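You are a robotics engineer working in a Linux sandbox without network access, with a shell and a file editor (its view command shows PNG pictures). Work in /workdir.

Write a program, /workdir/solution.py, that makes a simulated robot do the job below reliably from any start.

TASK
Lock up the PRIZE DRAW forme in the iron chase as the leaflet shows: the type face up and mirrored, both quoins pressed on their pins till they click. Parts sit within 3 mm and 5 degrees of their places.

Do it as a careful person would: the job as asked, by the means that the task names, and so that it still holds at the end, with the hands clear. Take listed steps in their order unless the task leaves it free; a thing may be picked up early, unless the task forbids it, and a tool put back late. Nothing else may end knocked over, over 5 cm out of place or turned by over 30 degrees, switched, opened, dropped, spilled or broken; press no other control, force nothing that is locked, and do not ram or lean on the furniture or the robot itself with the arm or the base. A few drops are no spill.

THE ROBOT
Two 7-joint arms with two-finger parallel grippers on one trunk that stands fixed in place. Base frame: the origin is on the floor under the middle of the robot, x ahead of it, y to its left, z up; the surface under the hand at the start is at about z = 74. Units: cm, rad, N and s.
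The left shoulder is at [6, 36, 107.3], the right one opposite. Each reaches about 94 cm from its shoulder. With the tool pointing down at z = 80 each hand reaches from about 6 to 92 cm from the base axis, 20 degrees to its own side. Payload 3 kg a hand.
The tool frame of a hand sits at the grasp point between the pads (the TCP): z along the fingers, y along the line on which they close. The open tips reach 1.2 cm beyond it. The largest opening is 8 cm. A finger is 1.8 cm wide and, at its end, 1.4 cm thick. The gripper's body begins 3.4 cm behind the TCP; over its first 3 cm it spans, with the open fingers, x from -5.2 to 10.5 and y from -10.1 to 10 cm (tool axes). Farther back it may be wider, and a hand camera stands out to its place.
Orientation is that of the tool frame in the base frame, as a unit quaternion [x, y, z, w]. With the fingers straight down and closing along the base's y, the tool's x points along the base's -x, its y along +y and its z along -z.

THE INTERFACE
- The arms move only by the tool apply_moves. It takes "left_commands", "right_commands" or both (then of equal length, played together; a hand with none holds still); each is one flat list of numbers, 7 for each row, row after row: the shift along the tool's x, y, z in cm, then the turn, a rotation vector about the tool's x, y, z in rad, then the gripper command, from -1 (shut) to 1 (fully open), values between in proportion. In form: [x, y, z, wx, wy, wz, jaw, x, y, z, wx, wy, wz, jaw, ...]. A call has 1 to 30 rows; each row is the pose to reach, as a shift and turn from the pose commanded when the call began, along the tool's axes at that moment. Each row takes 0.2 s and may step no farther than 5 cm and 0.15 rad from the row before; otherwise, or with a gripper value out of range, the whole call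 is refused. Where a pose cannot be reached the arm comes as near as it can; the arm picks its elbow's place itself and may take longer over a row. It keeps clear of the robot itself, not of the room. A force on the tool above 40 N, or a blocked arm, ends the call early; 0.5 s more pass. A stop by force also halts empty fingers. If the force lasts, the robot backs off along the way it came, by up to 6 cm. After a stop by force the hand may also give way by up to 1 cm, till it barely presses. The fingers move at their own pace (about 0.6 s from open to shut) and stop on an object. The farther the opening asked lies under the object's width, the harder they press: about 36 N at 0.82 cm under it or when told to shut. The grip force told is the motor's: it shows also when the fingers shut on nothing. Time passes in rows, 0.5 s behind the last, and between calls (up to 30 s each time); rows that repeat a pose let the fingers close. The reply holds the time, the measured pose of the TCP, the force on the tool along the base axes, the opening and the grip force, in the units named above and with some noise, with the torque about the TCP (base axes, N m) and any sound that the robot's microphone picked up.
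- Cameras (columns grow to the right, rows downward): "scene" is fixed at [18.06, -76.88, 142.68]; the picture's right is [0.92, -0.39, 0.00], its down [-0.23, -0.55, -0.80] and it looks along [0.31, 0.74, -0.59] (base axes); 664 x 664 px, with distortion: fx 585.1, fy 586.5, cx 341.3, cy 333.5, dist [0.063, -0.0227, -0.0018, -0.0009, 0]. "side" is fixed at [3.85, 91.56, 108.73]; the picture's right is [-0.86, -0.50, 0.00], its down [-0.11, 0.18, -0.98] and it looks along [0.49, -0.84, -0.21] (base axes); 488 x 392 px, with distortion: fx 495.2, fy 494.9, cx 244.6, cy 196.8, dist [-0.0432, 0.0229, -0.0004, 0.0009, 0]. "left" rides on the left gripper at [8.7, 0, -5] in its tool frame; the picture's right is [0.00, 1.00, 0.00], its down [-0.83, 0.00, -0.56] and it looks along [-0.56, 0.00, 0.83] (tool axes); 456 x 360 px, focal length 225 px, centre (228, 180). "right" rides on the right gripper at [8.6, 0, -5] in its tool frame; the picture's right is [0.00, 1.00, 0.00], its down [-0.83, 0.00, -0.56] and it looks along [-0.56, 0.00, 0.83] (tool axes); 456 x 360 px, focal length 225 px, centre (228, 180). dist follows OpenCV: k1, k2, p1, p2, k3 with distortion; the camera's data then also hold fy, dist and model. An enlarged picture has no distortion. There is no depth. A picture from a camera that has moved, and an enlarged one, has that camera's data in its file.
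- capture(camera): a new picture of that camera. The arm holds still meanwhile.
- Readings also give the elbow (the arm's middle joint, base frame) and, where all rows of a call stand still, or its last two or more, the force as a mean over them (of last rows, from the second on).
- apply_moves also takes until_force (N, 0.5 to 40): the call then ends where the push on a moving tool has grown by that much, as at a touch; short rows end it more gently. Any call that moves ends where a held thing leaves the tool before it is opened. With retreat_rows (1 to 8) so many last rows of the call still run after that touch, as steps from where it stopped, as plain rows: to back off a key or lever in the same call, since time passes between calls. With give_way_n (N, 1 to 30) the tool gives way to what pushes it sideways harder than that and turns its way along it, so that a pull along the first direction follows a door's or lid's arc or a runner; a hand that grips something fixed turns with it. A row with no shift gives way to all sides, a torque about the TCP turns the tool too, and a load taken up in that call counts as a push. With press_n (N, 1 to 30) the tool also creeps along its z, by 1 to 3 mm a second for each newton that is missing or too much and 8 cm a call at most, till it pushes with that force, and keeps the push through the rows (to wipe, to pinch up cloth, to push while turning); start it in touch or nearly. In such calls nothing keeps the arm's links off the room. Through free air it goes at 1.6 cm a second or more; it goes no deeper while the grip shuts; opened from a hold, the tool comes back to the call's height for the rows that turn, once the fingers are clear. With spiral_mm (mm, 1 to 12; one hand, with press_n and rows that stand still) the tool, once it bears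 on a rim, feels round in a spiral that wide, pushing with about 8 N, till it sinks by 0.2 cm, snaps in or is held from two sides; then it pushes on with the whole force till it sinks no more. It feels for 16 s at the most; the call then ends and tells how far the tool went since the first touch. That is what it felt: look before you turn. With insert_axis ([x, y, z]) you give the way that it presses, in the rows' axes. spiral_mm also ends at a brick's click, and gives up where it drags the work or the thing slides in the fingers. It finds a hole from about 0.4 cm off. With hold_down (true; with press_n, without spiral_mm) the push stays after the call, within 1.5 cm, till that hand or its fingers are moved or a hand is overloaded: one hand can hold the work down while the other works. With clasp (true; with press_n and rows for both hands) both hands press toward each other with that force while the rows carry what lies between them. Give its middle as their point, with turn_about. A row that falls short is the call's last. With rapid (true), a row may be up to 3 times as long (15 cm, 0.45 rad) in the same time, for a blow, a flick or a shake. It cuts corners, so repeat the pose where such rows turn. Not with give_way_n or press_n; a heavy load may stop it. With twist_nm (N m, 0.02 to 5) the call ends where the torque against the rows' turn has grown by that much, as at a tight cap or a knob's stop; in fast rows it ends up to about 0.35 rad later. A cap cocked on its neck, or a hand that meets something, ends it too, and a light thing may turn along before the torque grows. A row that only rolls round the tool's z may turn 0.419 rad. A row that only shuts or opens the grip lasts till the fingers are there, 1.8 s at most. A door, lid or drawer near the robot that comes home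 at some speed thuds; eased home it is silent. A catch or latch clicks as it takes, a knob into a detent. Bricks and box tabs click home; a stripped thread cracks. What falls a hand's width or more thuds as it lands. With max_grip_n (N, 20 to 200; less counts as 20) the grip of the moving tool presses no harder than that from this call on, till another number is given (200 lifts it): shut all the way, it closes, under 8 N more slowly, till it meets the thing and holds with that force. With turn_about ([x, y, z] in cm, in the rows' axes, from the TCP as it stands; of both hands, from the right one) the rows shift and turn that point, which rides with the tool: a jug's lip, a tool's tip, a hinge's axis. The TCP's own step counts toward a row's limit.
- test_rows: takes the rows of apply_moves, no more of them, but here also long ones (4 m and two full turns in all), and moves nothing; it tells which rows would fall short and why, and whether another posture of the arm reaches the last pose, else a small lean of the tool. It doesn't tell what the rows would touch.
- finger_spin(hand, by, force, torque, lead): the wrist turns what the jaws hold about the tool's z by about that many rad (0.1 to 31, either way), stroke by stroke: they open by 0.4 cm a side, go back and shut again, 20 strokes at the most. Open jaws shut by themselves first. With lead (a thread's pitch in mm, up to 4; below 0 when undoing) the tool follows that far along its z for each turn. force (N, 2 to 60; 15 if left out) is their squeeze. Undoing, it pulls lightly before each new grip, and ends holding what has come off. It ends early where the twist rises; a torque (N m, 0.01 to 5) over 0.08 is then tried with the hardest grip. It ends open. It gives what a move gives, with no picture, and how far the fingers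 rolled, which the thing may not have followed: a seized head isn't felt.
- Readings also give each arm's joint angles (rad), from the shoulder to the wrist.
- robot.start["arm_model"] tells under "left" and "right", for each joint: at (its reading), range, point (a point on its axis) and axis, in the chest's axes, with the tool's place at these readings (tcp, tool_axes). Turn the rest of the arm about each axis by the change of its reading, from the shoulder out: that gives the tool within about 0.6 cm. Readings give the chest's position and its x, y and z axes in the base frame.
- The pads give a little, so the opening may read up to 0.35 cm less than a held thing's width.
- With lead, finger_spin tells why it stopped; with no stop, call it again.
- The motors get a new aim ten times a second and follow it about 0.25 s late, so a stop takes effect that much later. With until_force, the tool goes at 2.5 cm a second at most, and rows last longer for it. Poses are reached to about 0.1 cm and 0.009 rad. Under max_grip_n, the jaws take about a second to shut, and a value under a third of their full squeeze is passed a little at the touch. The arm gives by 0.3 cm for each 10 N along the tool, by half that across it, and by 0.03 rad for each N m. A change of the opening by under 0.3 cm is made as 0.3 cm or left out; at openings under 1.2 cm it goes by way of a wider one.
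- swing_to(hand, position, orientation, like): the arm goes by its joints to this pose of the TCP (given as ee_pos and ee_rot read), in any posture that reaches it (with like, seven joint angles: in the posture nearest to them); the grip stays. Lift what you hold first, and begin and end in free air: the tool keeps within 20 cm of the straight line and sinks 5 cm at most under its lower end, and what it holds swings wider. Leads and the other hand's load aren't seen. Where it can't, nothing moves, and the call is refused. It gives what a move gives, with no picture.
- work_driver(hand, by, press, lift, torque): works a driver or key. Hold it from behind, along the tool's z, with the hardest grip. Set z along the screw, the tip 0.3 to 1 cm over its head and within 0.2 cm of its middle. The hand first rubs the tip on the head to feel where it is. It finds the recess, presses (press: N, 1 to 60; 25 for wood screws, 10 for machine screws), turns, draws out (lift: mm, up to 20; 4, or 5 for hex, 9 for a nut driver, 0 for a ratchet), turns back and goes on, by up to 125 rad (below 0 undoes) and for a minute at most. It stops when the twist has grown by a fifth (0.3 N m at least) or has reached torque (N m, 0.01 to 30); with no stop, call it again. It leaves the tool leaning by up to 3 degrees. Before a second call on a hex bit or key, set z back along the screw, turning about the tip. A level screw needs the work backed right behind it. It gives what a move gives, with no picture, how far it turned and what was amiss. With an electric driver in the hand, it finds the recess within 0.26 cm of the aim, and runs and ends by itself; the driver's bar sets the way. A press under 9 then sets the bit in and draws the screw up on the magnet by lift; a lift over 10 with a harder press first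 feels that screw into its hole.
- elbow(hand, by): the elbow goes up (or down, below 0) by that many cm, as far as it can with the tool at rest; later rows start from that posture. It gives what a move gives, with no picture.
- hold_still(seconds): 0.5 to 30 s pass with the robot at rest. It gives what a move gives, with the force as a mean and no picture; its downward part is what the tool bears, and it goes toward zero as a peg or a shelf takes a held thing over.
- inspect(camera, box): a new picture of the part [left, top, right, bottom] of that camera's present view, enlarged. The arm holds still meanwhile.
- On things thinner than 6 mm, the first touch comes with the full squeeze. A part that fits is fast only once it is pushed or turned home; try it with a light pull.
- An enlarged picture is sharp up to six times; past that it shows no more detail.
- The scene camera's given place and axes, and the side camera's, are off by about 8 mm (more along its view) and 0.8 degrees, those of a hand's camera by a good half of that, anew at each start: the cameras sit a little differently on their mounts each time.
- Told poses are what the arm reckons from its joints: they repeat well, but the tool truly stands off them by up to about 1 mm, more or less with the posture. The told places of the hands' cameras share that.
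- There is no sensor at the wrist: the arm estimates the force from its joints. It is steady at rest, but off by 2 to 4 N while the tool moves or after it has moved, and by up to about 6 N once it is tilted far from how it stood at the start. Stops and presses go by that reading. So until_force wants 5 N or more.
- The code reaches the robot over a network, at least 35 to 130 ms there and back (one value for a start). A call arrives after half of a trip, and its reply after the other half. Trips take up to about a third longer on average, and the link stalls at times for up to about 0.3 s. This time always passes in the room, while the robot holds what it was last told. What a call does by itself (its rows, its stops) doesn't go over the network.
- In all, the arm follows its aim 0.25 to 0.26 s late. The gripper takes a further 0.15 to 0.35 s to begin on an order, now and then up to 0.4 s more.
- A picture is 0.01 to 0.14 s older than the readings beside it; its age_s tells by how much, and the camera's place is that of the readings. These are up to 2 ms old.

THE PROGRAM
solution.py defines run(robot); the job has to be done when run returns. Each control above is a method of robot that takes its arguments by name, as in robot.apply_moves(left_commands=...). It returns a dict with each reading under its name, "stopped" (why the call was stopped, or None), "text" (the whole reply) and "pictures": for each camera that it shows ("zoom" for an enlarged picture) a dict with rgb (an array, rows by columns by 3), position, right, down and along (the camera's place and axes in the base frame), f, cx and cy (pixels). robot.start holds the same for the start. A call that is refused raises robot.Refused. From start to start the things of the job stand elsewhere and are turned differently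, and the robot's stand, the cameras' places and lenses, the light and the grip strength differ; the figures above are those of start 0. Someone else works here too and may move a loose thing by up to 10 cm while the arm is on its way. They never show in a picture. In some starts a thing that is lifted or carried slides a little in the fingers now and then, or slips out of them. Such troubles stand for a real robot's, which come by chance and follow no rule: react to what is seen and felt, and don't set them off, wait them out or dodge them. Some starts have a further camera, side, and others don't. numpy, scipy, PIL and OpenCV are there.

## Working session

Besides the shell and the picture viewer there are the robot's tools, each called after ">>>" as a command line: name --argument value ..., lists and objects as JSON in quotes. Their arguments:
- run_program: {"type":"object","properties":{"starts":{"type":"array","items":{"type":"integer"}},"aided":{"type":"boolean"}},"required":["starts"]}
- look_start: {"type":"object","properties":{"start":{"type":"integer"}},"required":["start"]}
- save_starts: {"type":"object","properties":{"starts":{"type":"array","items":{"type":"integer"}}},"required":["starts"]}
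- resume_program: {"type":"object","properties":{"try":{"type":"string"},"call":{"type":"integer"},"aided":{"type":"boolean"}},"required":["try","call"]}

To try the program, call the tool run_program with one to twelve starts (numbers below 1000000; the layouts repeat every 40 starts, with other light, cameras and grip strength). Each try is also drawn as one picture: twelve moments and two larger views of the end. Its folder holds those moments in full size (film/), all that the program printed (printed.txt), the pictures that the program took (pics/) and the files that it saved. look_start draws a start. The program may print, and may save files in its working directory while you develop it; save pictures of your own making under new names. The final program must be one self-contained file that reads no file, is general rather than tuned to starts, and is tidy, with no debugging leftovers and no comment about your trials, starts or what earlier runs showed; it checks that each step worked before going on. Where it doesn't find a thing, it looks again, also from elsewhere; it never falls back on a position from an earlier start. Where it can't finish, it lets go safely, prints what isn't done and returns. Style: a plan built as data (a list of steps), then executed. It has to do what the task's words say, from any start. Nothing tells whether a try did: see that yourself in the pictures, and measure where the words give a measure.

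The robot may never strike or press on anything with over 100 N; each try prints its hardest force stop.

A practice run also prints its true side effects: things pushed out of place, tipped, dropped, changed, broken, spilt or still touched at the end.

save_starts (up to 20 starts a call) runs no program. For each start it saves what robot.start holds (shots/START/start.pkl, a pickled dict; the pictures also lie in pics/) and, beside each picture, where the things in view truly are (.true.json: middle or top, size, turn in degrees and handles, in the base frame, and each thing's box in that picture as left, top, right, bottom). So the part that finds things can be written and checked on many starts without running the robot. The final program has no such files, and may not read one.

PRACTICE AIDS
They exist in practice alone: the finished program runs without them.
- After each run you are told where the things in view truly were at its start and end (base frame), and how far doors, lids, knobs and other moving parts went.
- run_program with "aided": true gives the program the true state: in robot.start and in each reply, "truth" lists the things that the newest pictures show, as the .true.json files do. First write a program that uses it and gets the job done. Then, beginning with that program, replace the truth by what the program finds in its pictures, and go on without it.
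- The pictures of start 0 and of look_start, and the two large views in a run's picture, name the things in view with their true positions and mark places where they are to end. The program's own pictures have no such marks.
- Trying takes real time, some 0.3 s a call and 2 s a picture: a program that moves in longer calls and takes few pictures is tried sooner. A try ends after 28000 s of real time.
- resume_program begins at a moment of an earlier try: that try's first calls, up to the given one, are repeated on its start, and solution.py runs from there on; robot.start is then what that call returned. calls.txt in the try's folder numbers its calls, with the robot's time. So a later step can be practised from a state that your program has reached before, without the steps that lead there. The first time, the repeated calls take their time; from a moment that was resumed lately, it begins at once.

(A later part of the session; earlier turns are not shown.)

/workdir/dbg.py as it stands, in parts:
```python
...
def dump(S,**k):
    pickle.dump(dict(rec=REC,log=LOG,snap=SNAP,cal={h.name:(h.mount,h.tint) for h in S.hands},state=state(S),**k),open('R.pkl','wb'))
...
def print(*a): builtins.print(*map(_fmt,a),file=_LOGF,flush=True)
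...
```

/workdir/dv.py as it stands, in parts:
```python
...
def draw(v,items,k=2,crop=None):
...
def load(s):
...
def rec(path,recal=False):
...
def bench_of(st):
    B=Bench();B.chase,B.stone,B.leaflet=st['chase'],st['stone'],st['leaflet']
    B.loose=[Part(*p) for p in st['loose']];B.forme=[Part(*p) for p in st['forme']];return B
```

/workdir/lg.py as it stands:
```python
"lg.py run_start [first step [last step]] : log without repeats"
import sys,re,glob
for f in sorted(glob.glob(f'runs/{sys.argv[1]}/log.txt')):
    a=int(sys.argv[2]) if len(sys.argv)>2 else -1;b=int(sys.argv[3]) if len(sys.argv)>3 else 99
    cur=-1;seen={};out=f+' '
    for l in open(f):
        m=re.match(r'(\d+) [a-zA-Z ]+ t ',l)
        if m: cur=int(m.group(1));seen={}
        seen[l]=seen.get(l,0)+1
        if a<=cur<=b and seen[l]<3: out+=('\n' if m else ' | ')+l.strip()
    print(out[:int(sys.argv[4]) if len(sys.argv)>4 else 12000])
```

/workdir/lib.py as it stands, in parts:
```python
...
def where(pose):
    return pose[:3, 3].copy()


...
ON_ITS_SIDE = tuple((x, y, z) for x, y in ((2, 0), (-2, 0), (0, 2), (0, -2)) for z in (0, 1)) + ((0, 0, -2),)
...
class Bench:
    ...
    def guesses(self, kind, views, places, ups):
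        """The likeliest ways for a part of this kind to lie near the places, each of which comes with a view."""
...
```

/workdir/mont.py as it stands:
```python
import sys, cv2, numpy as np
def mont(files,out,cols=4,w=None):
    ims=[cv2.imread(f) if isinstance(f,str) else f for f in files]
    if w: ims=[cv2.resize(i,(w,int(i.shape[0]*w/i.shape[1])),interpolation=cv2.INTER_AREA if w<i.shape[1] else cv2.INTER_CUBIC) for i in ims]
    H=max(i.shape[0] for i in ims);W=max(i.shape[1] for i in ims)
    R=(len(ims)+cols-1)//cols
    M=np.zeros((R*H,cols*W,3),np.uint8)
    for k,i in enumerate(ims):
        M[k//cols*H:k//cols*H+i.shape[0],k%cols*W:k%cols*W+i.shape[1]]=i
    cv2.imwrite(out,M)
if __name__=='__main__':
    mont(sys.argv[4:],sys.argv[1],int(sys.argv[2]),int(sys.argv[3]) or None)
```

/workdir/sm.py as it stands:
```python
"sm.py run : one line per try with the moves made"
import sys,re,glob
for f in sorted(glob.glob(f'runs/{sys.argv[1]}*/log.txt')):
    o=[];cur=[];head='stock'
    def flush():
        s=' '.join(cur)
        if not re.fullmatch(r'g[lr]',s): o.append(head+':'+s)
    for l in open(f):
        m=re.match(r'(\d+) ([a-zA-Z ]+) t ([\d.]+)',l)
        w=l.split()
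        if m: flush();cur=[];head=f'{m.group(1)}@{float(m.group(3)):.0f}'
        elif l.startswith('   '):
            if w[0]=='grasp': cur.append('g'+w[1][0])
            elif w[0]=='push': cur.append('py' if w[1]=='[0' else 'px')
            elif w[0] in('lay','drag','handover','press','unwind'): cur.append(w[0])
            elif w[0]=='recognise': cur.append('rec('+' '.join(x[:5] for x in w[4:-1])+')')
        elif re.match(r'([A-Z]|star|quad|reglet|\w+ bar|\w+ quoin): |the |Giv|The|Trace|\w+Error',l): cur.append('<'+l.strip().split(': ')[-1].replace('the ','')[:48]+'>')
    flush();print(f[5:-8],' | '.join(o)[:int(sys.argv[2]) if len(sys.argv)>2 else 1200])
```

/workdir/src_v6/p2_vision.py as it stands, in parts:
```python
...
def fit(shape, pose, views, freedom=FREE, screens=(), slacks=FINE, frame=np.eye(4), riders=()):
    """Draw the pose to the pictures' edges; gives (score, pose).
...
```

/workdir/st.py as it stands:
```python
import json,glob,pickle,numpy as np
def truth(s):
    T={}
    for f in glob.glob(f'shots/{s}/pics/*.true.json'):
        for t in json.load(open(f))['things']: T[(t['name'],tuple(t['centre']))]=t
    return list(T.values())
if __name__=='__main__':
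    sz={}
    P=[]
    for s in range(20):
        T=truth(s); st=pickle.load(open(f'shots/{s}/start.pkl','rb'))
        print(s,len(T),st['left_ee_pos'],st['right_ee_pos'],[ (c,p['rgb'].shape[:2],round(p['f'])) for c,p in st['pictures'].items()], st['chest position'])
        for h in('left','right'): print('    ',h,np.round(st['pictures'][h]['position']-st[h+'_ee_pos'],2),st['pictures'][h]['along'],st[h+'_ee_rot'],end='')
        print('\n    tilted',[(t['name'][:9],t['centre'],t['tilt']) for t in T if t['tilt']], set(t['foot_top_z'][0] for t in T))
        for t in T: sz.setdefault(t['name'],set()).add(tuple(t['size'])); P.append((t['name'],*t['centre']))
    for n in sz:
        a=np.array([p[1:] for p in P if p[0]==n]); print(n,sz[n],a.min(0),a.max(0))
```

```bash
cd /workdir && python sm.py 027 1500
```

```text
027_start24 stock:rec(Z 0.807 False) | 0@125:gr py | 1@198:gr px | 3@271:gl px | 4@310:gl lay gr | 5@388:gl <INJECT [2.76 3.74 4.89]> <dropped> rec(I 0.748 True) py px | 6@454:gl <INJECT [5.33 3.75 5]> <dropped> rec(R 0.764 True) py px | 7@520:gl px | 8@562:gr <INJECT [1.57 -0.09 7.6]> <dropped> rec(regle 0.872 True) py gr <reglet is not where it was> rec(regle 0.913 True) <no hand gets at reglet> <no hand gets at reglet> <no hand gets at reglet> <no hand gets at reglet> <no hand gets at reglet> <no hand gets at reglet> <no hand gets at reglet> <no hand gets at reglet> <no hand gets at reglet> <no hand gets at reglet> <no hand gets at reglet> <no hand gets at reglet> <no hand gets at reglet> <no hand gets at reglet> <no hand gets at reglet> <no hand gets at reglet> <no hand gets at reglet> <no hand gets at reglet> <no hand gets at reglet> <no hand gets at reglet> <no hand gets at reglet> <no hand gets at reglet> <no hand gets at reglet> <no hand gets at reglet>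 <no hand gets at reglet> <no hand gets at reglet> <no hand gets at reglet> <no hand gets at reglet> <no hand gets at reglet> <no hand gets at reglet> <reglet does not go into its place.>
027_start41 stock:rec(Z 0.804 True) rec(short quoin 0.955 False) | 0@136:gr py | 1@196:gr px | 3@266:gl <INJECT [-4.22 3.04 7.91]> <dropped> rec(E 0.788 True) gr px | 5@388:gr px | 6@432:gl <R is not where it was> rec(R 0.9 True) gl px | 8@521:gr py | 9@563:gl <INJECT [-16.4 4.84 7.36]> <dropped> rec(quad 0.825 True) gl px | 10@643:gl <held thing left tool; commanded pose is now meas> rec(W 0.88 True) gl | 11@697:gr drag | 12@759:gl px | 13@801:gl <D is not where it was> rec(D 0.798 True) gl px | 14@869:gl py | 15@907:gl <INJECT [1.41 -4.73 5.45]> <dropped> rec(long bar 0.596 True) gr <there is no room for fingers at long bar> drag | 16@993:gl <INJECT [0.05 -7.65 6.2]> <dropped> rec(long quoin 0.936 True) gr lay gr <long quoin came down on something> <long quoin came down on something> <long quoin came down on something> lay gl <long quoin came down on something> <long quoin came down on something> <long quoin came down on something> lay gr <long quoin does not find its pin> <long quoin does not find its pin> <long quoin does not find its pin> lay gr <long quoin does not find its pin> <long quoin does not find its pin> <long quoin does not find its pin> lay gl <long quoin came down on something> <long quoin came down on something> <long quoin does not find its pin> lay gl <long quoin does not go into its place.> lay
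027_start42 stock:rec(R 0.817 True) | 0@118:gr py | 1@168:gr px | 3@230:gr px | 5@308:gl px | 8@399:gr py | 9@438:gl <INJECT [-9.35 0.57 7.58]> <dropped> rec(quad 0.638 True) gr px | 10@528:gl <INJECT [-4.69 -2.44 5.13]> <dropped> rec(W 0.87 True) py px | 11@585:gl px | 12@621:gl drag | 13@662:gl <D is not where it was> rec(D 0.888 True) gr <INJECT [6.56 -2.94 7.95]> <dropped> rec(D 0.91 True) gl drag | 14@781:gr drag | 15@831:gr <INJECT [1.49 -5.63 5.49]> <dropped> rec(long bar 0.406 True) rec(long bar 0.193 True) rec(long bar 0.435 True) rec(long bar 0.267 False) unwind rec(long bar 0.209 True) rec(long bar 0.365 False) rec(long bar 0.273 True) gl <a closer look shows how long bar truly lies> gr handover lay gl py | 16@1134:gl press | 17@1178:gl press <The forme is locked up.>
027_start44 stock: | 0@75:gr py | 1@146:gr px | 5@274:gl px py | 7@347:gl <held thing left tool; commanded pose is now meas> rec(P 0.906 True) gl px | 8@418:gr <held thing left tool; commanded pose is now meas> rec(regle 0.902 False) <reglet cannot be taken as it seems to lie> rec(regle 0.903 False) drag gr handover unwind py | 9@596:gl px | 10@631:gl <held thing left tool; commanded pose is now meas> rec(W 0.874 True) gl <INJECT [-8.41 1.77 7.93]> <dropped> rec(W 0.812 True) gr | 11@743:gl px | 12@788:gl <held thing left tool; commanded pose is now meas> rec(R 0.898 True) gl py | 13@875:gl <held thing left tool; commanded pose is now meas> rec(D 0.836 True) gl px <fingers came down on something> px | 14@962:gr <INJECT [26.77 -2.95 4.57]> <dropped> rec(short bar 0.864 True) gr drag | 16@1082:gr <INJECT [0.04 -7.49 6.1]> <dropped> rec(long quoin 0.961 True) gr lay gl press | 17@1212:gl <INJECT [14.53 -1.76 5.88]> <dropped> rec(short quoin 0.965 False) gr lay gr press <The forme is locked up.>
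027_start46 stock:rec(E 0.83 True) rec(short quoin 0.97 True) rec(Z 0.866 True) | 0@160:gr py | 1@207:gl px | 5@335:gl px | 7@400:gl px py | 8@454:gr <INJECT [-0.66 -1.52 4.53]> <dropped> rec(regle 0.811 True) py | 9@512:gl <INJECT [-8.27 -0.49 7.45]> <dropped> rec(quad 0.23 True) rec(quad 0.167 True) rec(quad 0.352 True) rec(quad 0.311 True) rec(quad 0.221 False) rec(long bar 0.442 False) rec(long bar 0.142 True) rec(long bar 0.137 True) rec(quad 0.382 True) rec(quad 0.333 True) rec(quad 0.197 False) rec(long bar 0.264 False) unwind rec(quad 0.157 False) rec(quad 0.242 False) rec(quad 0.254 True) rec(long bar 0.241 False) rec(quad 0.301 True) rec(quad 0.265 True) rec(quad 0.276 True) rec(long bar 0.176 True) rec(quad 0.256 False) unwind rec(quad 0.186 True) rec(long bar 0.511 False) rec(long bar 0.323 True) rec(quad 0.162 True) rec(long bar 0.249 False) rec(quad 0.242 False) rec(quad 0.273 False) rec(long bar 0.286 True) rec(long bar 0.33 False) unwind rec(long bar 0.147 True) rec(quad 0.192 True) rec(long bar 0.552 True) rec(quad 0.276 False) rec(quad 0.147 False) rec(long bar 0.254 True) rec(quad 0.276 True) rec(quad 0.151 True) rec(quad 0.336 True) rec(long bar 0.321 True) rec(quad 0.135 True) rec(quad 0.211 False) rec(quad 0.228 True) rec(quad 0.192 True) rec(quad 0.176 True) rec(long bar 0.295 False) rec(quad 0.253 True) rec(quad 0.227 True) rec(quad 0.174 False) rec(quad 0.243 False) rec(quad 0.237 True) rec(long bar 0.174 True) rec(long bar 0.163 True) rec(quad 0.383 True) rec(qu
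```

```bash
cd /workdir && python lg.py 027_start24 8 8 2000; python lg.py 027_start41 15 16 3500
```

```text
runs/027_start24/log.txt 
8 reglet t 561.6 pic 82 | grasp right [1.78 0 0.79] lean 0 open 2.97 | hover 0.97 [0.03 -0.04 0.01] 0 | rival 0.537 | width -0.06 | reglet: INJECT [1.57 -0.09 7.6] | reglet: dropped | recognise [59.85 2.63 76.37] reglet 0.872 True 1.26e-06 | lag [2.28 2.44] | push [0 1 0] right 0 [-5.02 -3.1 1.6] -1.6 | chase 0.74 [0.06 0 0] -0.0045 | seen 0.25 0 | grasp right [-8.19 0 0.76] lean 0.2 open 1.97 | hover 0.14 [-0.13 0.16 0] 0 | reglet: the reglet is not where it was | recognise [61.06 2.67 76.38] reglet 0.913 True 1.75e-06 | lag [-0.01 2.4] | reglet: no hand gets at the reglet | lag [-0.01 2.4] | reglet: no hand gets at the reglet | chase 0.86 [0.01 0.02 0] -0 | chase 0.75 [0.02 0.01 0] 0.0002 | audit 0.12 | lag [0.02 2.44] | lag [0.02 2.44] | chase 0.84 [-0.02 0.01 0] -0.0008 | chase 0.82 [0.01 0 0] 0.0004 | audit 0.124 | lag [0 2.46] | lag [0 2.46] | chase 0.81 [0 -0.03 0] -0.0005 | chase 0.83 [0 0.02 0] 0.0005 | audit 0.0981 | lag [-0.01 2.45] | lag [-0.01 2.45] | Giving up: the reglet does not go into its place. | Not in place: reglet, quad, W, A, R, D, short bar, long bar, long quoin, short quoin.
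runs/027_start41/log.txt 
15 long bar t 907.4 pic 130 | grasp left [9.55 0 1.29] lean 0 open 3.39 | hover 0.86 [0.03 0.01 0] 0 | rival 0.83 | width -0.07 | long bar: INJECT [1.41 -4.73 5.45] | long bar: dropped | recognise [42.61 2 77.59] long bar 0.596 True 0.0781 | grasp right [9.55 0 1.29] lean 0.08 open 3.39 | hover 0.85 [-0.14 0.83 -1.02] 0 | rival 0.629 | long bar: there is no room for the fingers at the long bar | lag [2.04 0.5] | drag right [42.05 3.66 78.56] [2.2 0.03 0] | chase 0.66 [0.05 0.05 0] -0.006 | seen 0.57 0 | lag [0.2 0.87] | chase 0.8 [-0.06 -0.06 0] 0.0002 | chase 0.77 [0.08 -0.02 0] -0.0015 | audit 1.28
16 long quoin t 993.4 pic 140 | grasp left [0 0 1.53] lean 0 open 3.5 | hover 0.97 [0.02 0.04 -0.02] 0 | rival 0.824 | width -0.02 | long quoin: INJECT [0.05 -7.65 6.2] | long quoin: dropped | recognise [42.58 4.77 77.89] long quoin 0.936 True 0.533 | grasp right [0 0.45 0.95] lean 0.15 open 7.09 | hover 0.92 [-0.03 -0.05 0.01] 0.577 | rival 0.725 | width -0.01 | lay right [45.28 -19.96 76.37] 0 0.38 | in hand 0.97 0.97 [-0.09 0 -0.09] [0] | seen 0.97 0 | grasp right [0 0 1.53] lean 0 open 3.5 | hover 0.97 [-0.03 -0.01 0] 0 | rival 0.703 | width -0.02 | in hand 0.95 0.95 [-0.09 -0.02 -0.07] [-0.01] | chase 0.61 [0.06 0.03 0] -0.0016 | landing [0 0 0.43] | long quoin: the long quoin came down on something | in hand 0.95 0.95 [0 0 -0.01] [0] | chase 0.63 [0.05 0.04 0] -0.0004 | landing [0 0 0.44] | long quoin: the long quoin came down on something | in hand 0.95 0.95 [0.01 0 0] [0] | chase 0.64 [0.01 0.01 0] 0.0002 | landing [0 0 0.44] | lay right [42.26 28.04 76.37] 0 0.0103 | in hand 0.95 0.95 [-0.05 0.01 0.04] [0] | seen 0.97 0 | chase 0.76 [-0.04 -0.02 0] -0.001 | chase 0.74 [0 -0.03 0] 0.0015 | audit 1.12 | grasp left [0 0 1.53] lean 0 open 3.5 |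 hover 0.97 [0.03 -0.03 -0.01] 0 | rival 0.712 | in hand 0.96 0.96 [-0.06 0 -0.05] [-0.02] | chase 0.71 [0.05 0 0] 0.004 | landing [0 0 0.41] | in hand 0.96 0.96 [0 0 0] [0] | chase 0.7 [0.04 0.03 0] 0.0021 | landing [0 0 0.41] | in hand 0.96 0.96 [0 0 0] [0] | chase 0.72 [0.02 0 0] 0 | lay left [39.26 28.04 76.37] 1.49e-08 0.0182 | in hand 0.94 0.94 [0.01 0 -0.01] [0.01] | grasp right [0 0 1.53] lean 0 open 3.5 | hover 0.97 [-0.06 -0.02 -0.01] 0 | rival 0.707 | in hand 0.95 0.95 [-0.1 -0.02 0.07] [-0.01] | chase 0.64 [-0.02 0.02 0] -0.0037 | landing [0 0 0.29] | long quoin: the long quoin does not find its pin | in hand 0.95 0.95 [0 0 0] [0] | chase 0.67 [0.02 0.04 0] -0.001 | landing [0 0 0.29] | long quoin: the long quoin does not find its pin | in hand 0.95 0.95 [0 0 0] [0] | chase 0.67 [0.03 0.01 0] -0.0002 | lay right [39.26 28.04 76.37] 0 0.013 | in hand 0.95 0.95 [-0.04 0.01 0.02] [-0.01] | chase 0.81 [0.01 -0.1 0] -0.0017 | chase 0.77 [-0.05 0.05 0] 0.0002 | audit 1.13 | grasp right [1.74 0 1.53] lean 0 open 3.5 | hover 0.98 [-0.07 0.06 -0.01] 0 | rival 0.706 | width -0.04 | in hand 0.97 0.97 [-0.08 -0.02 0.05] [-0.02] | chase 0.64 [-0.01 0.05 0] 0.006 | landing [0 0 0.35] | in hand 0.96 0.96 [-0.01 -0.01 0] [0] | chase 0.68 [0.02 0.03 0] 0.0027 | landing [0 0 0.35] | chase 0.67 [-0.01 0 0] 0.001 | lay right [45.28 -19.96 76.37] 0 0.0204 | in hand 0.97 0.97 [-0.02 0 0.01] [0] | seen 0.96 0 | chase 0.79 [0.03 0.05 0] -0.0023 | chase 0.83 [-0.02 -0.05 0] -0.0003 | audit 1.12 | grasp left [-1.74 0 1.53] lean 0 open 3.5 | hover 0.98 [-0.04 -0.01 0] 0 | rival 0.705 | width -0.04 | in hand 0.92 0.92 [-0.16 0.01 -0.07] [-0.01] | chase 0.74 [0.01 0 0] 0.0025 | in hand 0
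```

```bash
cd /workdir && cat dv.py; cat t_rec.py; python lg.py 027_start46 9 9 900
```

```text
import os
os.environ['OMP_NUM_THREADS']='1';os.environ['OPENBLAS_NUM_THREADS']='1'
from lib import *
import pickle,time,glob,sys,re
from mont import mont
from st import truth
np.set_printoptions(suppress=True,linewidth=170,precision=3)
def tool_of(r,h): return shift(r[h+'_ee_pos'])@turn(Rotation.from_quat(r[h+'_ee_rot']).as_rotvec())
def cam_of(p): return shift(p['position'])@turn(Rotation.from_matrix(np.array([p['right'],p['down'],p['along']],float).T).as_rotvec())
def views_of(path):
    V=[]
    st=pickle.load(open('shots/%s/start.pkl'%re.search(r'start(\d+)',path).group(1),'rb'))
    rig={h:inverse(cam_of(st['pictures'][h]))@tool_of(st,h) for h in('left','right')}
    for d in pickle.load(open(path,'rb')):
        v=View(d['pic'],cam_of(d['pic'])@rig[d['hand']],d['read'][d['hand']+'_width'],np.eye(4),(0,0.1));v.hand=d['hand'];v.tag=d['tag'];v.rgb=d['pic']['rgb'];V.append(v)
    return V
def draw(v,items,k=2,crop=None):
    im=cv2.resize(v.rgb[...,::-1],None,fx=k,fy=k,interpolation=cv2.INTER_CUBIC)
    for it in items:
        sh,T=it[:2]
        w=sh.edge_weights(carry(inverse(T),v.eye))
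        for u in (v.project(carry(T,sh.edges[w>0,:3]))+.5)*k-.5:
            if abs(u).max()<1e4: cv2.circle(im,tuple(np.rint(u).astype(int)),1,(0,255,0),-1)
        if len(it)>2: cv2.putText(im,it[2],tuple((np.clip(v.project(where(T)),-1e3,1e3)*k).astype(int)),0,.5,(255,255,0),1)
    if crop is not None:
        u=(v.project(crop[0])+.5)*k;r=int(crop[1]/v.pixel_size(crop[0])*k)
        im=cv2.resize(cv2.getRectSubPix(im,(2*r,2*r),tuple(map(float,u))),(330,330),interpolation=cv2.INTER_AREA)
    return im
NAMES={'star ornament':'star','metal quad':'quad','long furniture bar':'long bar','short furniture bar':'short bar','thin reglet':'reglet',**{f'letter {c.lower()} block':c for c in 'PRIZEDAW'}}
S12=[1,3,5,7,9,10,11,12,13,14,15,16]
CH={0:(50,4),1:(50,4),7:(50,4),11:(50,4),3:(55,14),5:(55,4),9:(60,4),16:(60,4),10:(60,14),14:(60,14),12:(65,4),13:(65,4),15:(70,9)}
def true_chase(s): return shift([*CH[s],75.6])@turn(-Z*PI/2)
def load(s):
    C,m=pickle.load(open('cal.pkl','rb'))[s]
    V=views_of(f'runs/009_start{s}/D.pkl' if s else 'runs/005_start0/D.pkl')
    P=carry(C,[(x,y,0) for x in range(-9,10,2) for y in range(-5,6,2)])
    for h in m:
        vs=[v for v in V if v.hand==h]
        if not vs: continue
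        t=np.median(np.vstack([tones(v.sample(v.project(P)[None])[0])[v.shows(P)] for v in vs]),0)[1:]
        for v in vs: v.adjust(m[h],t)
    return C,V
def true_parts(s):
    return [(NAMES[t['name']],shift(t['centre'])@turn(Z*np.radians(t['yaw'])),t['tilt']) for t in truth(s)]
def rec(path,recal=False):
    R=pickle.load(open(glob.glob(f'runs/{path}/R.pkl')[-1],'rb'));V=[]
    for n,d in enumerate(R['rec']):
        v=View(d['pic'],d['tool'],d['opening'],*R['cal'][d['hand']]);v.hand=d['hand'];v.tag=d['tag'];v.rgb=d['pic']['rgb'];v.n=n;v.time=d['time'];v.d=d;V.append(v)
    B=bench_of(R['state'])
    if recal:
        for h in('left','right'):
            pr=[(b,a) for a,b in zip(V,V[1:]) if a.hand==b.hand==h and a.tag=='stock' and length(a.eye-b.eye)<.3 and b.focal>300]
            for v in sum(pr,()): v.adjust(np.eye(4),None)
            m,B.chase,ok=find_mount(*map(list,zip(*pr)),B.chase);print(path,h,len(pr),ok,where(B.chase))
            for v in V:
                if v.hand==h: v.adjust(m,R['cal'][h][1])
    return V,B,R
def bench_of(st):
    B=Bench();B.chase,B.stone,B.leaflet=st['chase'],st['stone'],st['leaflet']
    B.loose=[Part(*p) for p in st['loose']];B.forme=[Part(*p) for p in st['forme']];return B
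from dv import *
import io,contextlib
def one(s):
    with contextlib.redirect_stdout(io.StringIO()): V,B,R=rec(f'010_start{s}',True)
    B.stone[2,3]=B.chase[2,3]-.4;L=list(B.loose);out=[]
    for i,p in enumerate(L):
        vs=[v for v in V if v.tag==f'near {i}']
        if not vs or not('quoin' in p.kind or p.kind in('Z','reglet','long bar','quad','I') or not p.is_face_up or slope(p.pose)>.1): continue
        B.loose=[q for q in L if q is not p];t=time.time()
        F=[g for k in SHAPES if SHAPES[k].stuff==p.shape.stuff and SHAPES[k].is_bar==p.shape.is_bar for ups in(FACE_UP,LEANING,ON_ITS_SIDE) for g in B.guesses(k,vs,[(where(p.pose),v) for v in vs],ups)]
        F.sort(key=lambda q:-q.credit);U=[]
        for g in F:
            if all(g.kind!=u.kind or g.off(u.pose)>.8 for u in U): U.append(g)
        tr=[(n,tl,round(np.degrees(heading(P[:3,0])))) for n,P,tl in true_parts(s) if length(where(P)-where(p.pose))<1.5]
        out.append(f'{s} {tr} {len(vs)}v '+' | '.join(f'{g.kind} {g.score:.2f} t{np.degrees(np.arccos(np.clip(g.pose[2,2],-1,1))):.0f} y{np.degrees(heading(g.pose[:3,0])):.0f}' for g in U[:3])+f' {time.time()-t:.0f}s')
    return '\n'.join(out)
if __name__=='__main__':
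    from multiprocessing import Pool
    cv2.setNumThreads(1)
    for r in Pool(2).imap(one,[3,10,14]): print(r,flush=True)
runs/027_start46/log.txt 
9 quad t 511.6 pic 84 | grasp left [0 0 0.79] lean 0 open 3.99 | hover 0.9 [-0.06 -0.01 0] 0 | rival 0.354 | width -0.04 | quad: INJECT [-8.27 -0.49 7.45] | quad: dropped | recognise [59.19 11.33 77.07] quad 0.23 True 0.537 | recognise [51.47 1.72 78.36] quad 0.167 True 0.154 | recognise [65.59 17.1 77.91] quad 0.352 True 0.225 | recognise [54.59 16.77 77.91] quad 0.311 True 6.99e-08 | recognise [59.68 18.68 75.94] quad 0.221 False 1.16e-07 | recognise [70.12 4.69 78.09] long bar 0.442 False 0.244 | recognise [41.64 45.25 74.9] long bar 0.142 True 6.99e-08 | recognise [41.43 19.66 74.93] long bar 0.137 True 0.484 | recognise [69.72 15.42 78.2] quad 0.382 True 0.66 | recognise [41.21 31.25 74.64] quad 0.333 True 0.647 | recognise [59.31 11.14 76.7] quad 0.197 False 1.51e-07 | recognise [41.7 -5.07 74.55] long bar 0.264 False 1.11e-07 | unwind right [1.94 -0.21 -1
```

```bash
cd /workdir && cat src/p2_vision.py | sed -n 1,250p
```

```text
# ---------------------------------------------------------------- pictures

def band(value, zero, low, high, end):
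    return np.minimum(ramp(value, zero, low), ramp(value, end, high))


# How well a pixel suits a stuff, from its log brightness and its log ratios red / green and green / blue.
STUFFS = {
    'maple': lambda light, red, yellow: (ramp(yellow, 0.09, 0.18) * ramp(red, 0.02, 0.07)
                                         * band(yellow - red + 0.2 * light, -0.03, 0.05, 0.38, 0.6)),
    'brass': lambda light, red, yellow: np.maximum(ramp(yellow - red, 0.12, 0.3), 0.8 * ramp(light, 0.55, 0.75)),
    'brown': lambda light, red, yellow: band(red, 0.06, 0.11, 0.3, 0.4) * ramp(yellow - red + 0.2 * light, 0.17, 0.09),
    'red': lambda light, red, yellow: ramp(red - 0.5 * yellow, 0.17, 0.3),
    'metal': lambda light, red, yellow: ramp(red + yellow, 0.25, 0.14) * (0.6 + 0.4 * ramp(abs(light), 0.1, 0.25)),
    'iron': lambda light, red, yellow: ramp(red + yellow, 0.2, 0.1),
    'paper': lambda light, red, yellow: ramp(red, 0.12, 0.07) * ramp(light, 0.0, 0.25),
    'black': lambda light, red, yellow: ramp(red + yellow, 0.34, 0.22),
    'dark': lambda light, red, yellow: ramp(light, 0, -0.4),
}


def tones(rgb):
    """Log brightness and the log ratios red / green and green / blue."""
    return np.log(rgb + 10) @ np.float32([[1 / 3, 1, 0], [1 / 3, -1, 1], [1 / 3, 0, -1]])


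def finger_solids(tool, opening):
    """Each finger as its tip, its sloping shank and its root."""
    gap = opening / 2
    return [block(tool, (-wide, side * (gap + inner), low), (wide, side * (gap + outer), high))
            for side in (-1, 1) for wide, inner, outer, low, high in
            ((0.9, 0, 1.38, -0.7, 1.2), (1.0, 0.7, 2.0, -1.7, -0.7), (1.05, 1.1, 2.65, -3.4, -1.7))]


def read_map(shares, pixels):
    """The values, from 0 to 1, that a map of bytes has at the pixels."""
    return cv2.remap(shares, np.float32(pixels), None, cv2.INTER_LINEAR, borderValue=64) / np.float32(255)


def camera_pose(picture):
    axes = np.array([picture['right'], picture['down'], picture['along']], float).T
    return shift(picture['position']) @ turn(Rotation.from_matrix(axes).as_rotvec())


class View:
    """A picture of a hand camera. 'told' is the camera's told pose, 'mount' the correction to it."""

    BINS = 8

    def __init__(self, picture, tool, opening, mount, tint):
        self.told = camera_pose(picture)
        self.focal = picture['f']
        self.centre = np.array([picture['cx'], picture['cy']]) - 0.5
        self.tool = tool
        self.fingers = [box.grown(0.08) for box in finger_solids(tool, opening)]
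        self.image = cv2.GaussianBlur(picture['rgb'].astype(np.float32), (0, 0), 0.6)
        self.size = np.array(self.image.shape[1::-1])
        self.adjust(mount, tint)

    def adjust(self, mount, tint):
        self.pose = self.told @ mount
        self.eye = where(self.pose)
        lit = tones(self.image[::6, ::6])
        self.grey = np.median(lit[lit[..., 0] > np.percentile(lit[..., 0], 65) - 0.45], 0)
        if tint is not None:
            self.grey[1:] = tint
        self.cache = {}

    def project(self, points):
        local = (points - self.eye) @ self.pose[:3, :3]
        return local[..., :2] / np.maximum(local[..., 2:], 0.5) * self.focal + self.centre

    def pixel_size(self, point):
        return np.maximum((point - self.eye) @ self.pose[:3, 2], 3.0) / self.focal

    def shows(self, points, screens=()):
        pixels = self.project(points)
        seen = ((pixels > 2) & (pixels < self.size - 3)).all(-1)
        for box in itertools.chain(self.fingers, screens):
            seen &= ~box.hides(points, self.eye)
        return seen

    def sample(self, pixels):
        return cv2.remap(self.image, np.float32(pixels), None, cv2.INTER_LINEAR, borderMode=cv2.BORDER_REPLICATE)

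    def suits(self, name, rgb):
        washed_out = 0.8 * ramp(rgb[..., 0], 205, 230) * (name in ('maple', 'brass'))
        return np.maximum(STUFFS[name](*np.moveaxis(tones(rgb) - self.grey, -1, 0)), washed_out)

    def stuff(self, name):
        if name not in self.cache:
            self.cache[name] = np.uint8(255 * self.suits(name, self.image))
        return self.cache[name]

    def merit(self, point):
        """How good a look the view gives at the surroundings of a point."""
        seen = self.shows(point + 2.5 * np.array([0 * X, X, -X, Y, -Y]))
        return seen[0] * seen.mean() ** 3 / self.pixel_size(point)

    def hints_at(self, stuff, point):
        """Is there some of the stuff near the point, and some edge?"""
        line = np.arange(-2.0, 2.1, 0.2)
        pixels = self.project(point + line[:, None, None] * X + line[None, :, None] * Y)
        edges = max(read_map(edges, pixels).mean() for edges in self.edge_maps(2))
        return read_map(self.stuff(stuff), pixels).mean() > 0.03 and edges > 0.03

    def edge_maps(self, spread):
        """For each direction, how near each pixel is to an edge that runs across it."""
        if 'edges' not in self.cache:
            smooth = cv2.GaussianBlur(tones(self.image), (0, 0), 0.7)
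            down, right = np.gradient(smooth, axis=(0, 1))
            cosine, sine = (right ** 2 - down ** 2).sum(2), 2 * (right * down).sum(2)
            size = np.hypot(cosine, sine) ** 0.5
            size = ramp(size, 0.012, 0.05) * (size > 0.8 * cv2.dilate(size, np.ones((3, 3))))
            angle = np.arctan2(sine, cosine)
            self.cache['edges'] = [np.uint8(255 * size * ramp(np.cos(angle - 2 * PI * k / self.BINS), 0.45, 0.85))
                                   for k in range(self.BINS)]
        if spread not in self.cache:
            disc = cv2.getStructuringElement(cv2.MORPH_ELLIPSE, (2 * spread + 1,) * 2)
            self.cache[spread] = [cv2.GaussianBlur(cv2.dilate(edges, disc), (0, 0), 0.6 * spread)
                                  for edges in self.cache['edges']]
        return self.cache[spread]


def shared_out(weights):
    return weights / (weights.sum(-1, keepdims=True) + 1e-9)


def search(shape, view, centre, turns, reach, cell=0.3, count=3):
    """Slide the shape, in each of the turns, over a level square about the centre. Gives the best (score, pose)."""
    steps, extent = math.ceil(reach / cell), math.ceil((shape.radius + 3) / cell)
    line = np.arange(-steps - extent, steps + extent + 1) * cell
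    pixels = view.project(centre + line[:, None, None] * X + line[None, :, None] * Y)
    maps = view.edge_maps(max(1, round(0.5 * cell / view.pixel_size(centre))))
    maps = maps + [view.stuff(shape.stuff), view.stuff(shape.ink or shape.stuff)]
    maps = np.stack([read_map(each, pixels) for each in maps])
    windows = np.lib.stride_tricks.sliding_window_view(maps, (2 * steps + 1,) * 2, axis=(1, 2))

    axes = np.array(turns)[:, :3, :3]
    eye = view.eye - centre
    points = np.vstack([shape.edges[:, :3], shape.spots[:, :3]]) @ axes.transpose(0, 2, 1)
    on_edges = points[:, :len(shape.edges)] + centre
    run = view.project(on_edges + 0.1 * shape.edges[:, 3:6] @ axes.transpose(0, 2, 1)) - view.project(on_edges)
    bins = np.rint(np.arctan2(run[..., 0], -run[..., 1]) / PI * View.BINS).astype(int) % View.BINS
    layers = np.hstack([bins, np.tile(View.BINS + shape.spots[:, 6].astype(int), (len(turns), 1))])
    weights = np.hstack([0.6 * shared_out(shape.edge_weights(eye @ axes)),
                         0.4 * shared_out(shape.spot_weights(eye @ axes))]).astype(np.float32)
    level = eye + (points - eye) * (eye[2] / np.maximum(eye[2] - points[..., 2:], 1))
    cells = np.clip(np.rint(level[..., :2] / cell).astype(int) + extent, 0, 2 * extent)
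    found = []
    for pose, layer, at, weight in zip(turns, layers, cells, weights):
        used = np.flatnonzero(weight)
        scores = weight[used] @ windows[layer[used], at[used, 0], at[used, 1]].reshape(len(used), -1)
        found.append((float(scores.max()), pose, divmod(int(scores.argmax()), 2 * steps + 1)))
    found.sort(key=lambda item: -item[0])
    return [(score, moved_to(pose, centre + cell * ((row - steps) * X + (column - steps) * Y)))
            for score, pose, (row, column) in found[:count]]


class Outline:
    """The edge points of a shape that one view shows. The shape stands at 'offset' from the poses that are given."""

    def __init__(self, shape, pose, view, screens=(), offset=np.eye(4)):
        pose = pose @ offset
        weights = shape.edge_weights(carry(inverse(pose), view.eye))
        used = np.flatnonzero(weights > 0)
        used = used[view.shows(carry(pose, shape.probes()[used]), screens)]
        self.shape, self.view, self.screens, self.offset = shape, view, screens, offset
        self.edges, self.weights = shape.edges[used], weights[used]
        self.share = self.weights.sum() / weights.sum()
        pixels = view.pixel_size(carry(pose, self.edges[:, :3]))
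        self.pixel, self.noise = pixels.sum() / max(1, len(used)), np.hypot(0.4 * pixels, 0.015)

    def match(self, pose, slack):
        """For each point: its place, the way across its edge, how far off the edge is seen, and how clearly."""
        pose = pose @ self.offset
        view, axes = self.view, pose[:3, :3].T
        slack = max(slack, 0.7 * self.pixel)
        points, along = carry(pose, self.edges[:, :3]), self.edges[:, 3:6] @ axes
        lighter = self.edges[:, 12:13]
        is_mark = lighter != 0
        across = unit(np.cross(along, points - view.eye))
        across *= np.sign((across * ((self.edges[:, 9:12] + self.edges[:, 6:9] * ~is_mark) @ axes)).sum(1))[:, None]
        step = 0.6 * self.pixel
        count = math.ceil(2.2 * slack / step) + 4
        offsets = np.arange(-count, count + 1) * step
        pixels = view.project(points)
        out, run = [(view.project(points + 0.01 * way) - pixels)[:, None] * 100 for way in (across, along)]
        lines = pixels[:, None] + out * offsets[:, None]
        profile = sum(view.sample(lines + run * side) for side in (-0.12, -0.04, 0.04, 0.12)) / 4
        change = profile[:, 5:-1] - profile[:, 1:-5]
        size, inner, outer = np.sqrt(change.mean(2) ** 2 + 4 * change.var(2)), profile[:, :-6], profile[:, 6:]
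        if self.shape.relief:  # ink may glare, so it is told from the wood by its hue alone
            likeness = ramp(tones(outer)[..., 2] - tones(inner)[..., 2], -0.03, 0.08)
        else:
            likeness, size = 1, np.where(is_mark, np.maximum(lighter * (change @ [0.8, 0.6, -0.4]), 0), size)
        contrast = size / (profile[:, 3:-3].mean(2) + 10)
        clear = ramp(contrast, 0.02, 0.09) * (0.7 + 0.3 * ramp(contrast, 0.09, 0.35))
        clear *= np.where(is_mark, 0.3 + 0.7 * likeness, 0.4 + 0.6 * view.suits(self.shape.stuff, inner))
        peaks = (size[:, 1:-1] >= size[:, :-2]) & (size[:, 1:-1] > size[:, 2:])
        offsets = offsets[4:-4]
        clear = clear[:, 1:-1] * peaks
        best = (clear * np.exp(-0.5 * (offsets / slack) ** 2)).argmax(1)
        rows = np.arange(len(best))
        before, at, after = (size[rows, best + k] for k in range(3))
        finer = np.clip(0.5 * (before - after) / np.minimum(before - 2 * at + after, -1e-6), -0.5, 0.5)
        return points, across, offsets[best] + finer * step, clear[rows, best]

    def score(self, pose, tolerance):
        """From 0 to 1: how much of the shape's edges and colours the picture bears out."""
        _, _, off, clear = self.match(pose, 0.05)
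        borne = self.weights * clear * np.exp(-0.5 * (off / max(tolerance, 0.9 * self.pixel)) ** 2)
        borne, asked = (np.bincount(self.edges[:, 14].astype(int), each) for each in (borne, self.weights))
        edges = np.exp(shared_out(asked) @ np.log(0.05 + 0.95 * borne / (asked + 1e-9)))
        shape, view, pose = self.shape, self.view, pose @ self.offset
        points, inked = carry(pose, shape.spots[:, :3]), shape.spots[:, 6] > 0
        weights = shape.spot_weights(carry(inverse(pose), view.eye)) * view.shows(points, self.screens)
        weights *= 0.4 + 0.6 * ramp(shape.spots[:, 3:6] @ pose[2, :3], 0, 1)  # sides take on the bench's colour
        colours = view.sample(view.project(points)[None])[0]
        suits = np.where(inked, view.suits(shape.ink or shape.stuff, colours), view.suits(shape.stuff, colours))
        return float(edges * (0.15 + 0.85 * shared_out(weights) @ suits))


FREE = (1.0, 1.0, 0.5, 0.3, 0.3, 0.3)
LEVEL = (1.0, 1.0, 0.03, 1e-4, 1e-4, 0.3)
FLAT = (1.0, 1.0, 1e-4, 1e-4, 1e-4, 0.3)
NUDGED = (0.2, 0.2, 0.05, 1e-4, 1e-4, 0.015)
FINE = (0.3, 0.2, 0.12, 0.06)
COARSE = (0.7, 0.5, *FINE)


def fit(shape, pose, views, freedom=FREE, screens=(), slacks=FINE, frame=np.eye(4), riders=()):
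    """Draw the pose to the pictures' edges; gives (score, pose).

    'freedom' is how far it may shift and turn on the frame's axes. Riders are parts that move with the shape.
    """
    members = [(shape, np.eye(4))] + [(part.shape, inverse(pose) @ part.pose) for part in riders]
    first, outlines = pose, []
    axes = np.kron(np.eye(2), frame[:3, :3])
    stiffness = axes @ np.diag(np.power(freedom, -2.0)) @ axes.T
    for number, slack in enumerate(slacks):
        if number in (0, len(slacks) - 1):
            outlines = [Outline(member, pose, view, screens, offset) for view in views for member, offset in members]
            outlines = [outline for outline in outlines if len(outline.edges) > 5]
            if not outlines:
                return 0.0, pose
        points, across, off, clear = map(np.concatenate, zip(*[each.match(pose, slack) for each in outlines]))
        noise = np.concatenate([each.noise for each in outlines])
```

```bash
cd /workdir && cat mont.py; cat > e.py <<'E'
from dv import *
R=pickle.load(open('runs/027_start46/R.pkl','rb'))
R['rec']=R['rec'][:100];pickle.dump(R,open('runs/027_start46/R.pkl','wb'));del R
V,B,R=rec('027_start46')
P=np.array([59,11.3,77.5])
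ims=[draw(v,[],2,(P,5)) for v in V[85:91]]
cv2.imwrite('v/a.png',np.vstack([np.hstack(ims[:3]),np.hstack(ims[3:])]))
E
python e.py
```

```text
import sys, cv2, numpy as np
def mont(files,out,cols=4,w=None):
    ims=[cv2.imread(f) if isinstance(f,str) else f for f in files]
    if w: ims=[cv2.resize(i,(w,int(i.shape[0]*w/i.shape[1])),interpolation=cv2.INTER_AREA if w<i.shape[1] else cv2.INTER_CUBIC) for i in ims]
    H=max(i.shape[0] for i in ims);W=max(i.shape[1] for i in ims)
    R=(len(ims)+cols-1)//cols
    M=np.zeros((R*H,cols*W,3),np.uint8)
    for k,i in enumerate(ims):
        M[k//cols*H:k//cols*H+i.shape[0],k%cols*W:k%cols*W+i.shape[1]]=i
    cv2.imwrite(out,M)
if __name__=='__main__':
    mont(sys.argv[4:],sys.argv[1],int(sys.argv[2]),int(sys.argv[3]) or None)
```

View /workdir/v/a.png

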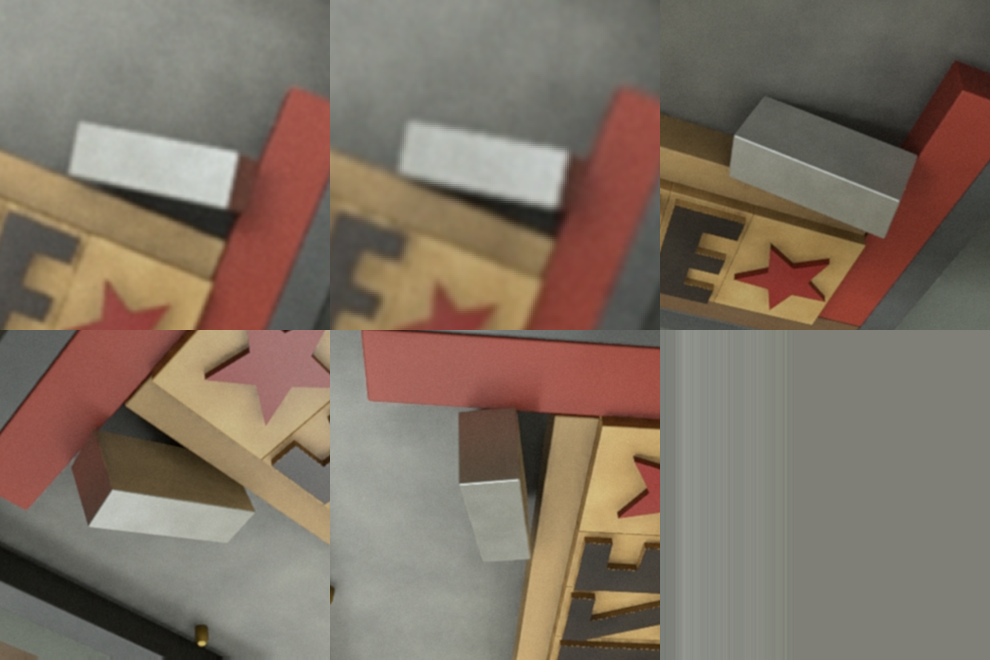

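```bash
cd /workdir && sed -n 250,275p src/p2_vision.py; cat > e.py <<'E'
from dv import *
V,B,R=rec('027_start46');B=bench_of(R['snap']['9']);B.loose=[p for p in B.loose if p.kind!='quad']
P=np.array([59.19,11.33,77.07]);vs=V[87:90]
for ups in(ON_ITS_SIDE,((2,1,0),(2,-1,0))):
    G=B.guesses('quad',vs,[(P,v) for v in vs],ups)
    for g in sorted(G,key=lambda g:-g.score)[:3]: print(round(g.score,2),where(g.pose),g.pose[2,:3])
g=max(G,key=lambda g:g.score)
print([round(fit(g.shape,g.pose,[v])[0],2) for v in V[85:90]])
cv2.imwrite('v/a.png',np.hstack([draw(v,[(g.shape,g.pose)],2,(P,5)) for v in V[87:90]]))
E
python e.py
```

```text
        noise = np.concatenate([each.noise for each in outlines])
        trust = clear * np.concatenate([each.weights for each in outlines]) / (noise ** 2 + (0.3 * slack) ** 2)
        slopes = np.hstack([across, np.cross(points - where(pose), across)])
        strayed = np.r_[where(pose) - where(first), turn_between(first, pose)]
        step = np.zeros(6)
        for scale in (1.5, 0.7, 0.35, 0.25):
            weighted = slopes.T * (trust / (1 + (off - slopes @ step) ** 2 / ((scale * slack) ** 2 + noise ** 2)) ** 2)
            step = np.linalg.solve(weighted @ slopes + stiffness, weighted @ off - stiffness @ strayed)
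        pose = shift(step[:3]) @ turned(pose, step[3:])
    shares = np.array([outline.share for outline in outlines])
    worth = shared_out(shares / [outline.pixel + 0.03 for outline in outlines])
    scores = [outline.score(pose, 0.06 if len(views) == 1 else 0.11) for outline in outlines]
    return float(worth @ scores * ramp(shares.max(), 0.05, 0.35)), pose


def find(shape, views, centre, turns, reach, freedom=LEVEL):
    """The best (score, pose) of a large thing that stands within reach of the centre."""
    return max((fit(shape, pose, views, freedom, slacks=COARSE)
                for view in views for _, pose in search(shape, view, centre, turns, reach, 0.45)), key=FIRST)


def find_mount(pad_views, chase_views, chase):
    """How a camera sits: its place comes from the hand's own pads, its turn from the chase seen from all sides.

    Gives the correction to its told pose, the chase's pose and whether the views agree.
    """
0.18 [58.48  11.013 76.705] [1. 0. 0.]
0.16 [59.298 10.997 77.818] [ 0.955 -0.112  0.274]
0.11 [58.417 10.411 76.842] [0.969 0.044 0.245]
0.46 [59.111 11.316 77.405] [ 0.942  0.335 -0.011]
0.45 [59.114 11.315 77.414] [ 0.942  0.335 -0.018]
0.45 [59.114 11.315 77.414] [ 0.942  0.334 -0.018]
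[0.86, 0.86, 0.79, 0.34, 0.23]
```

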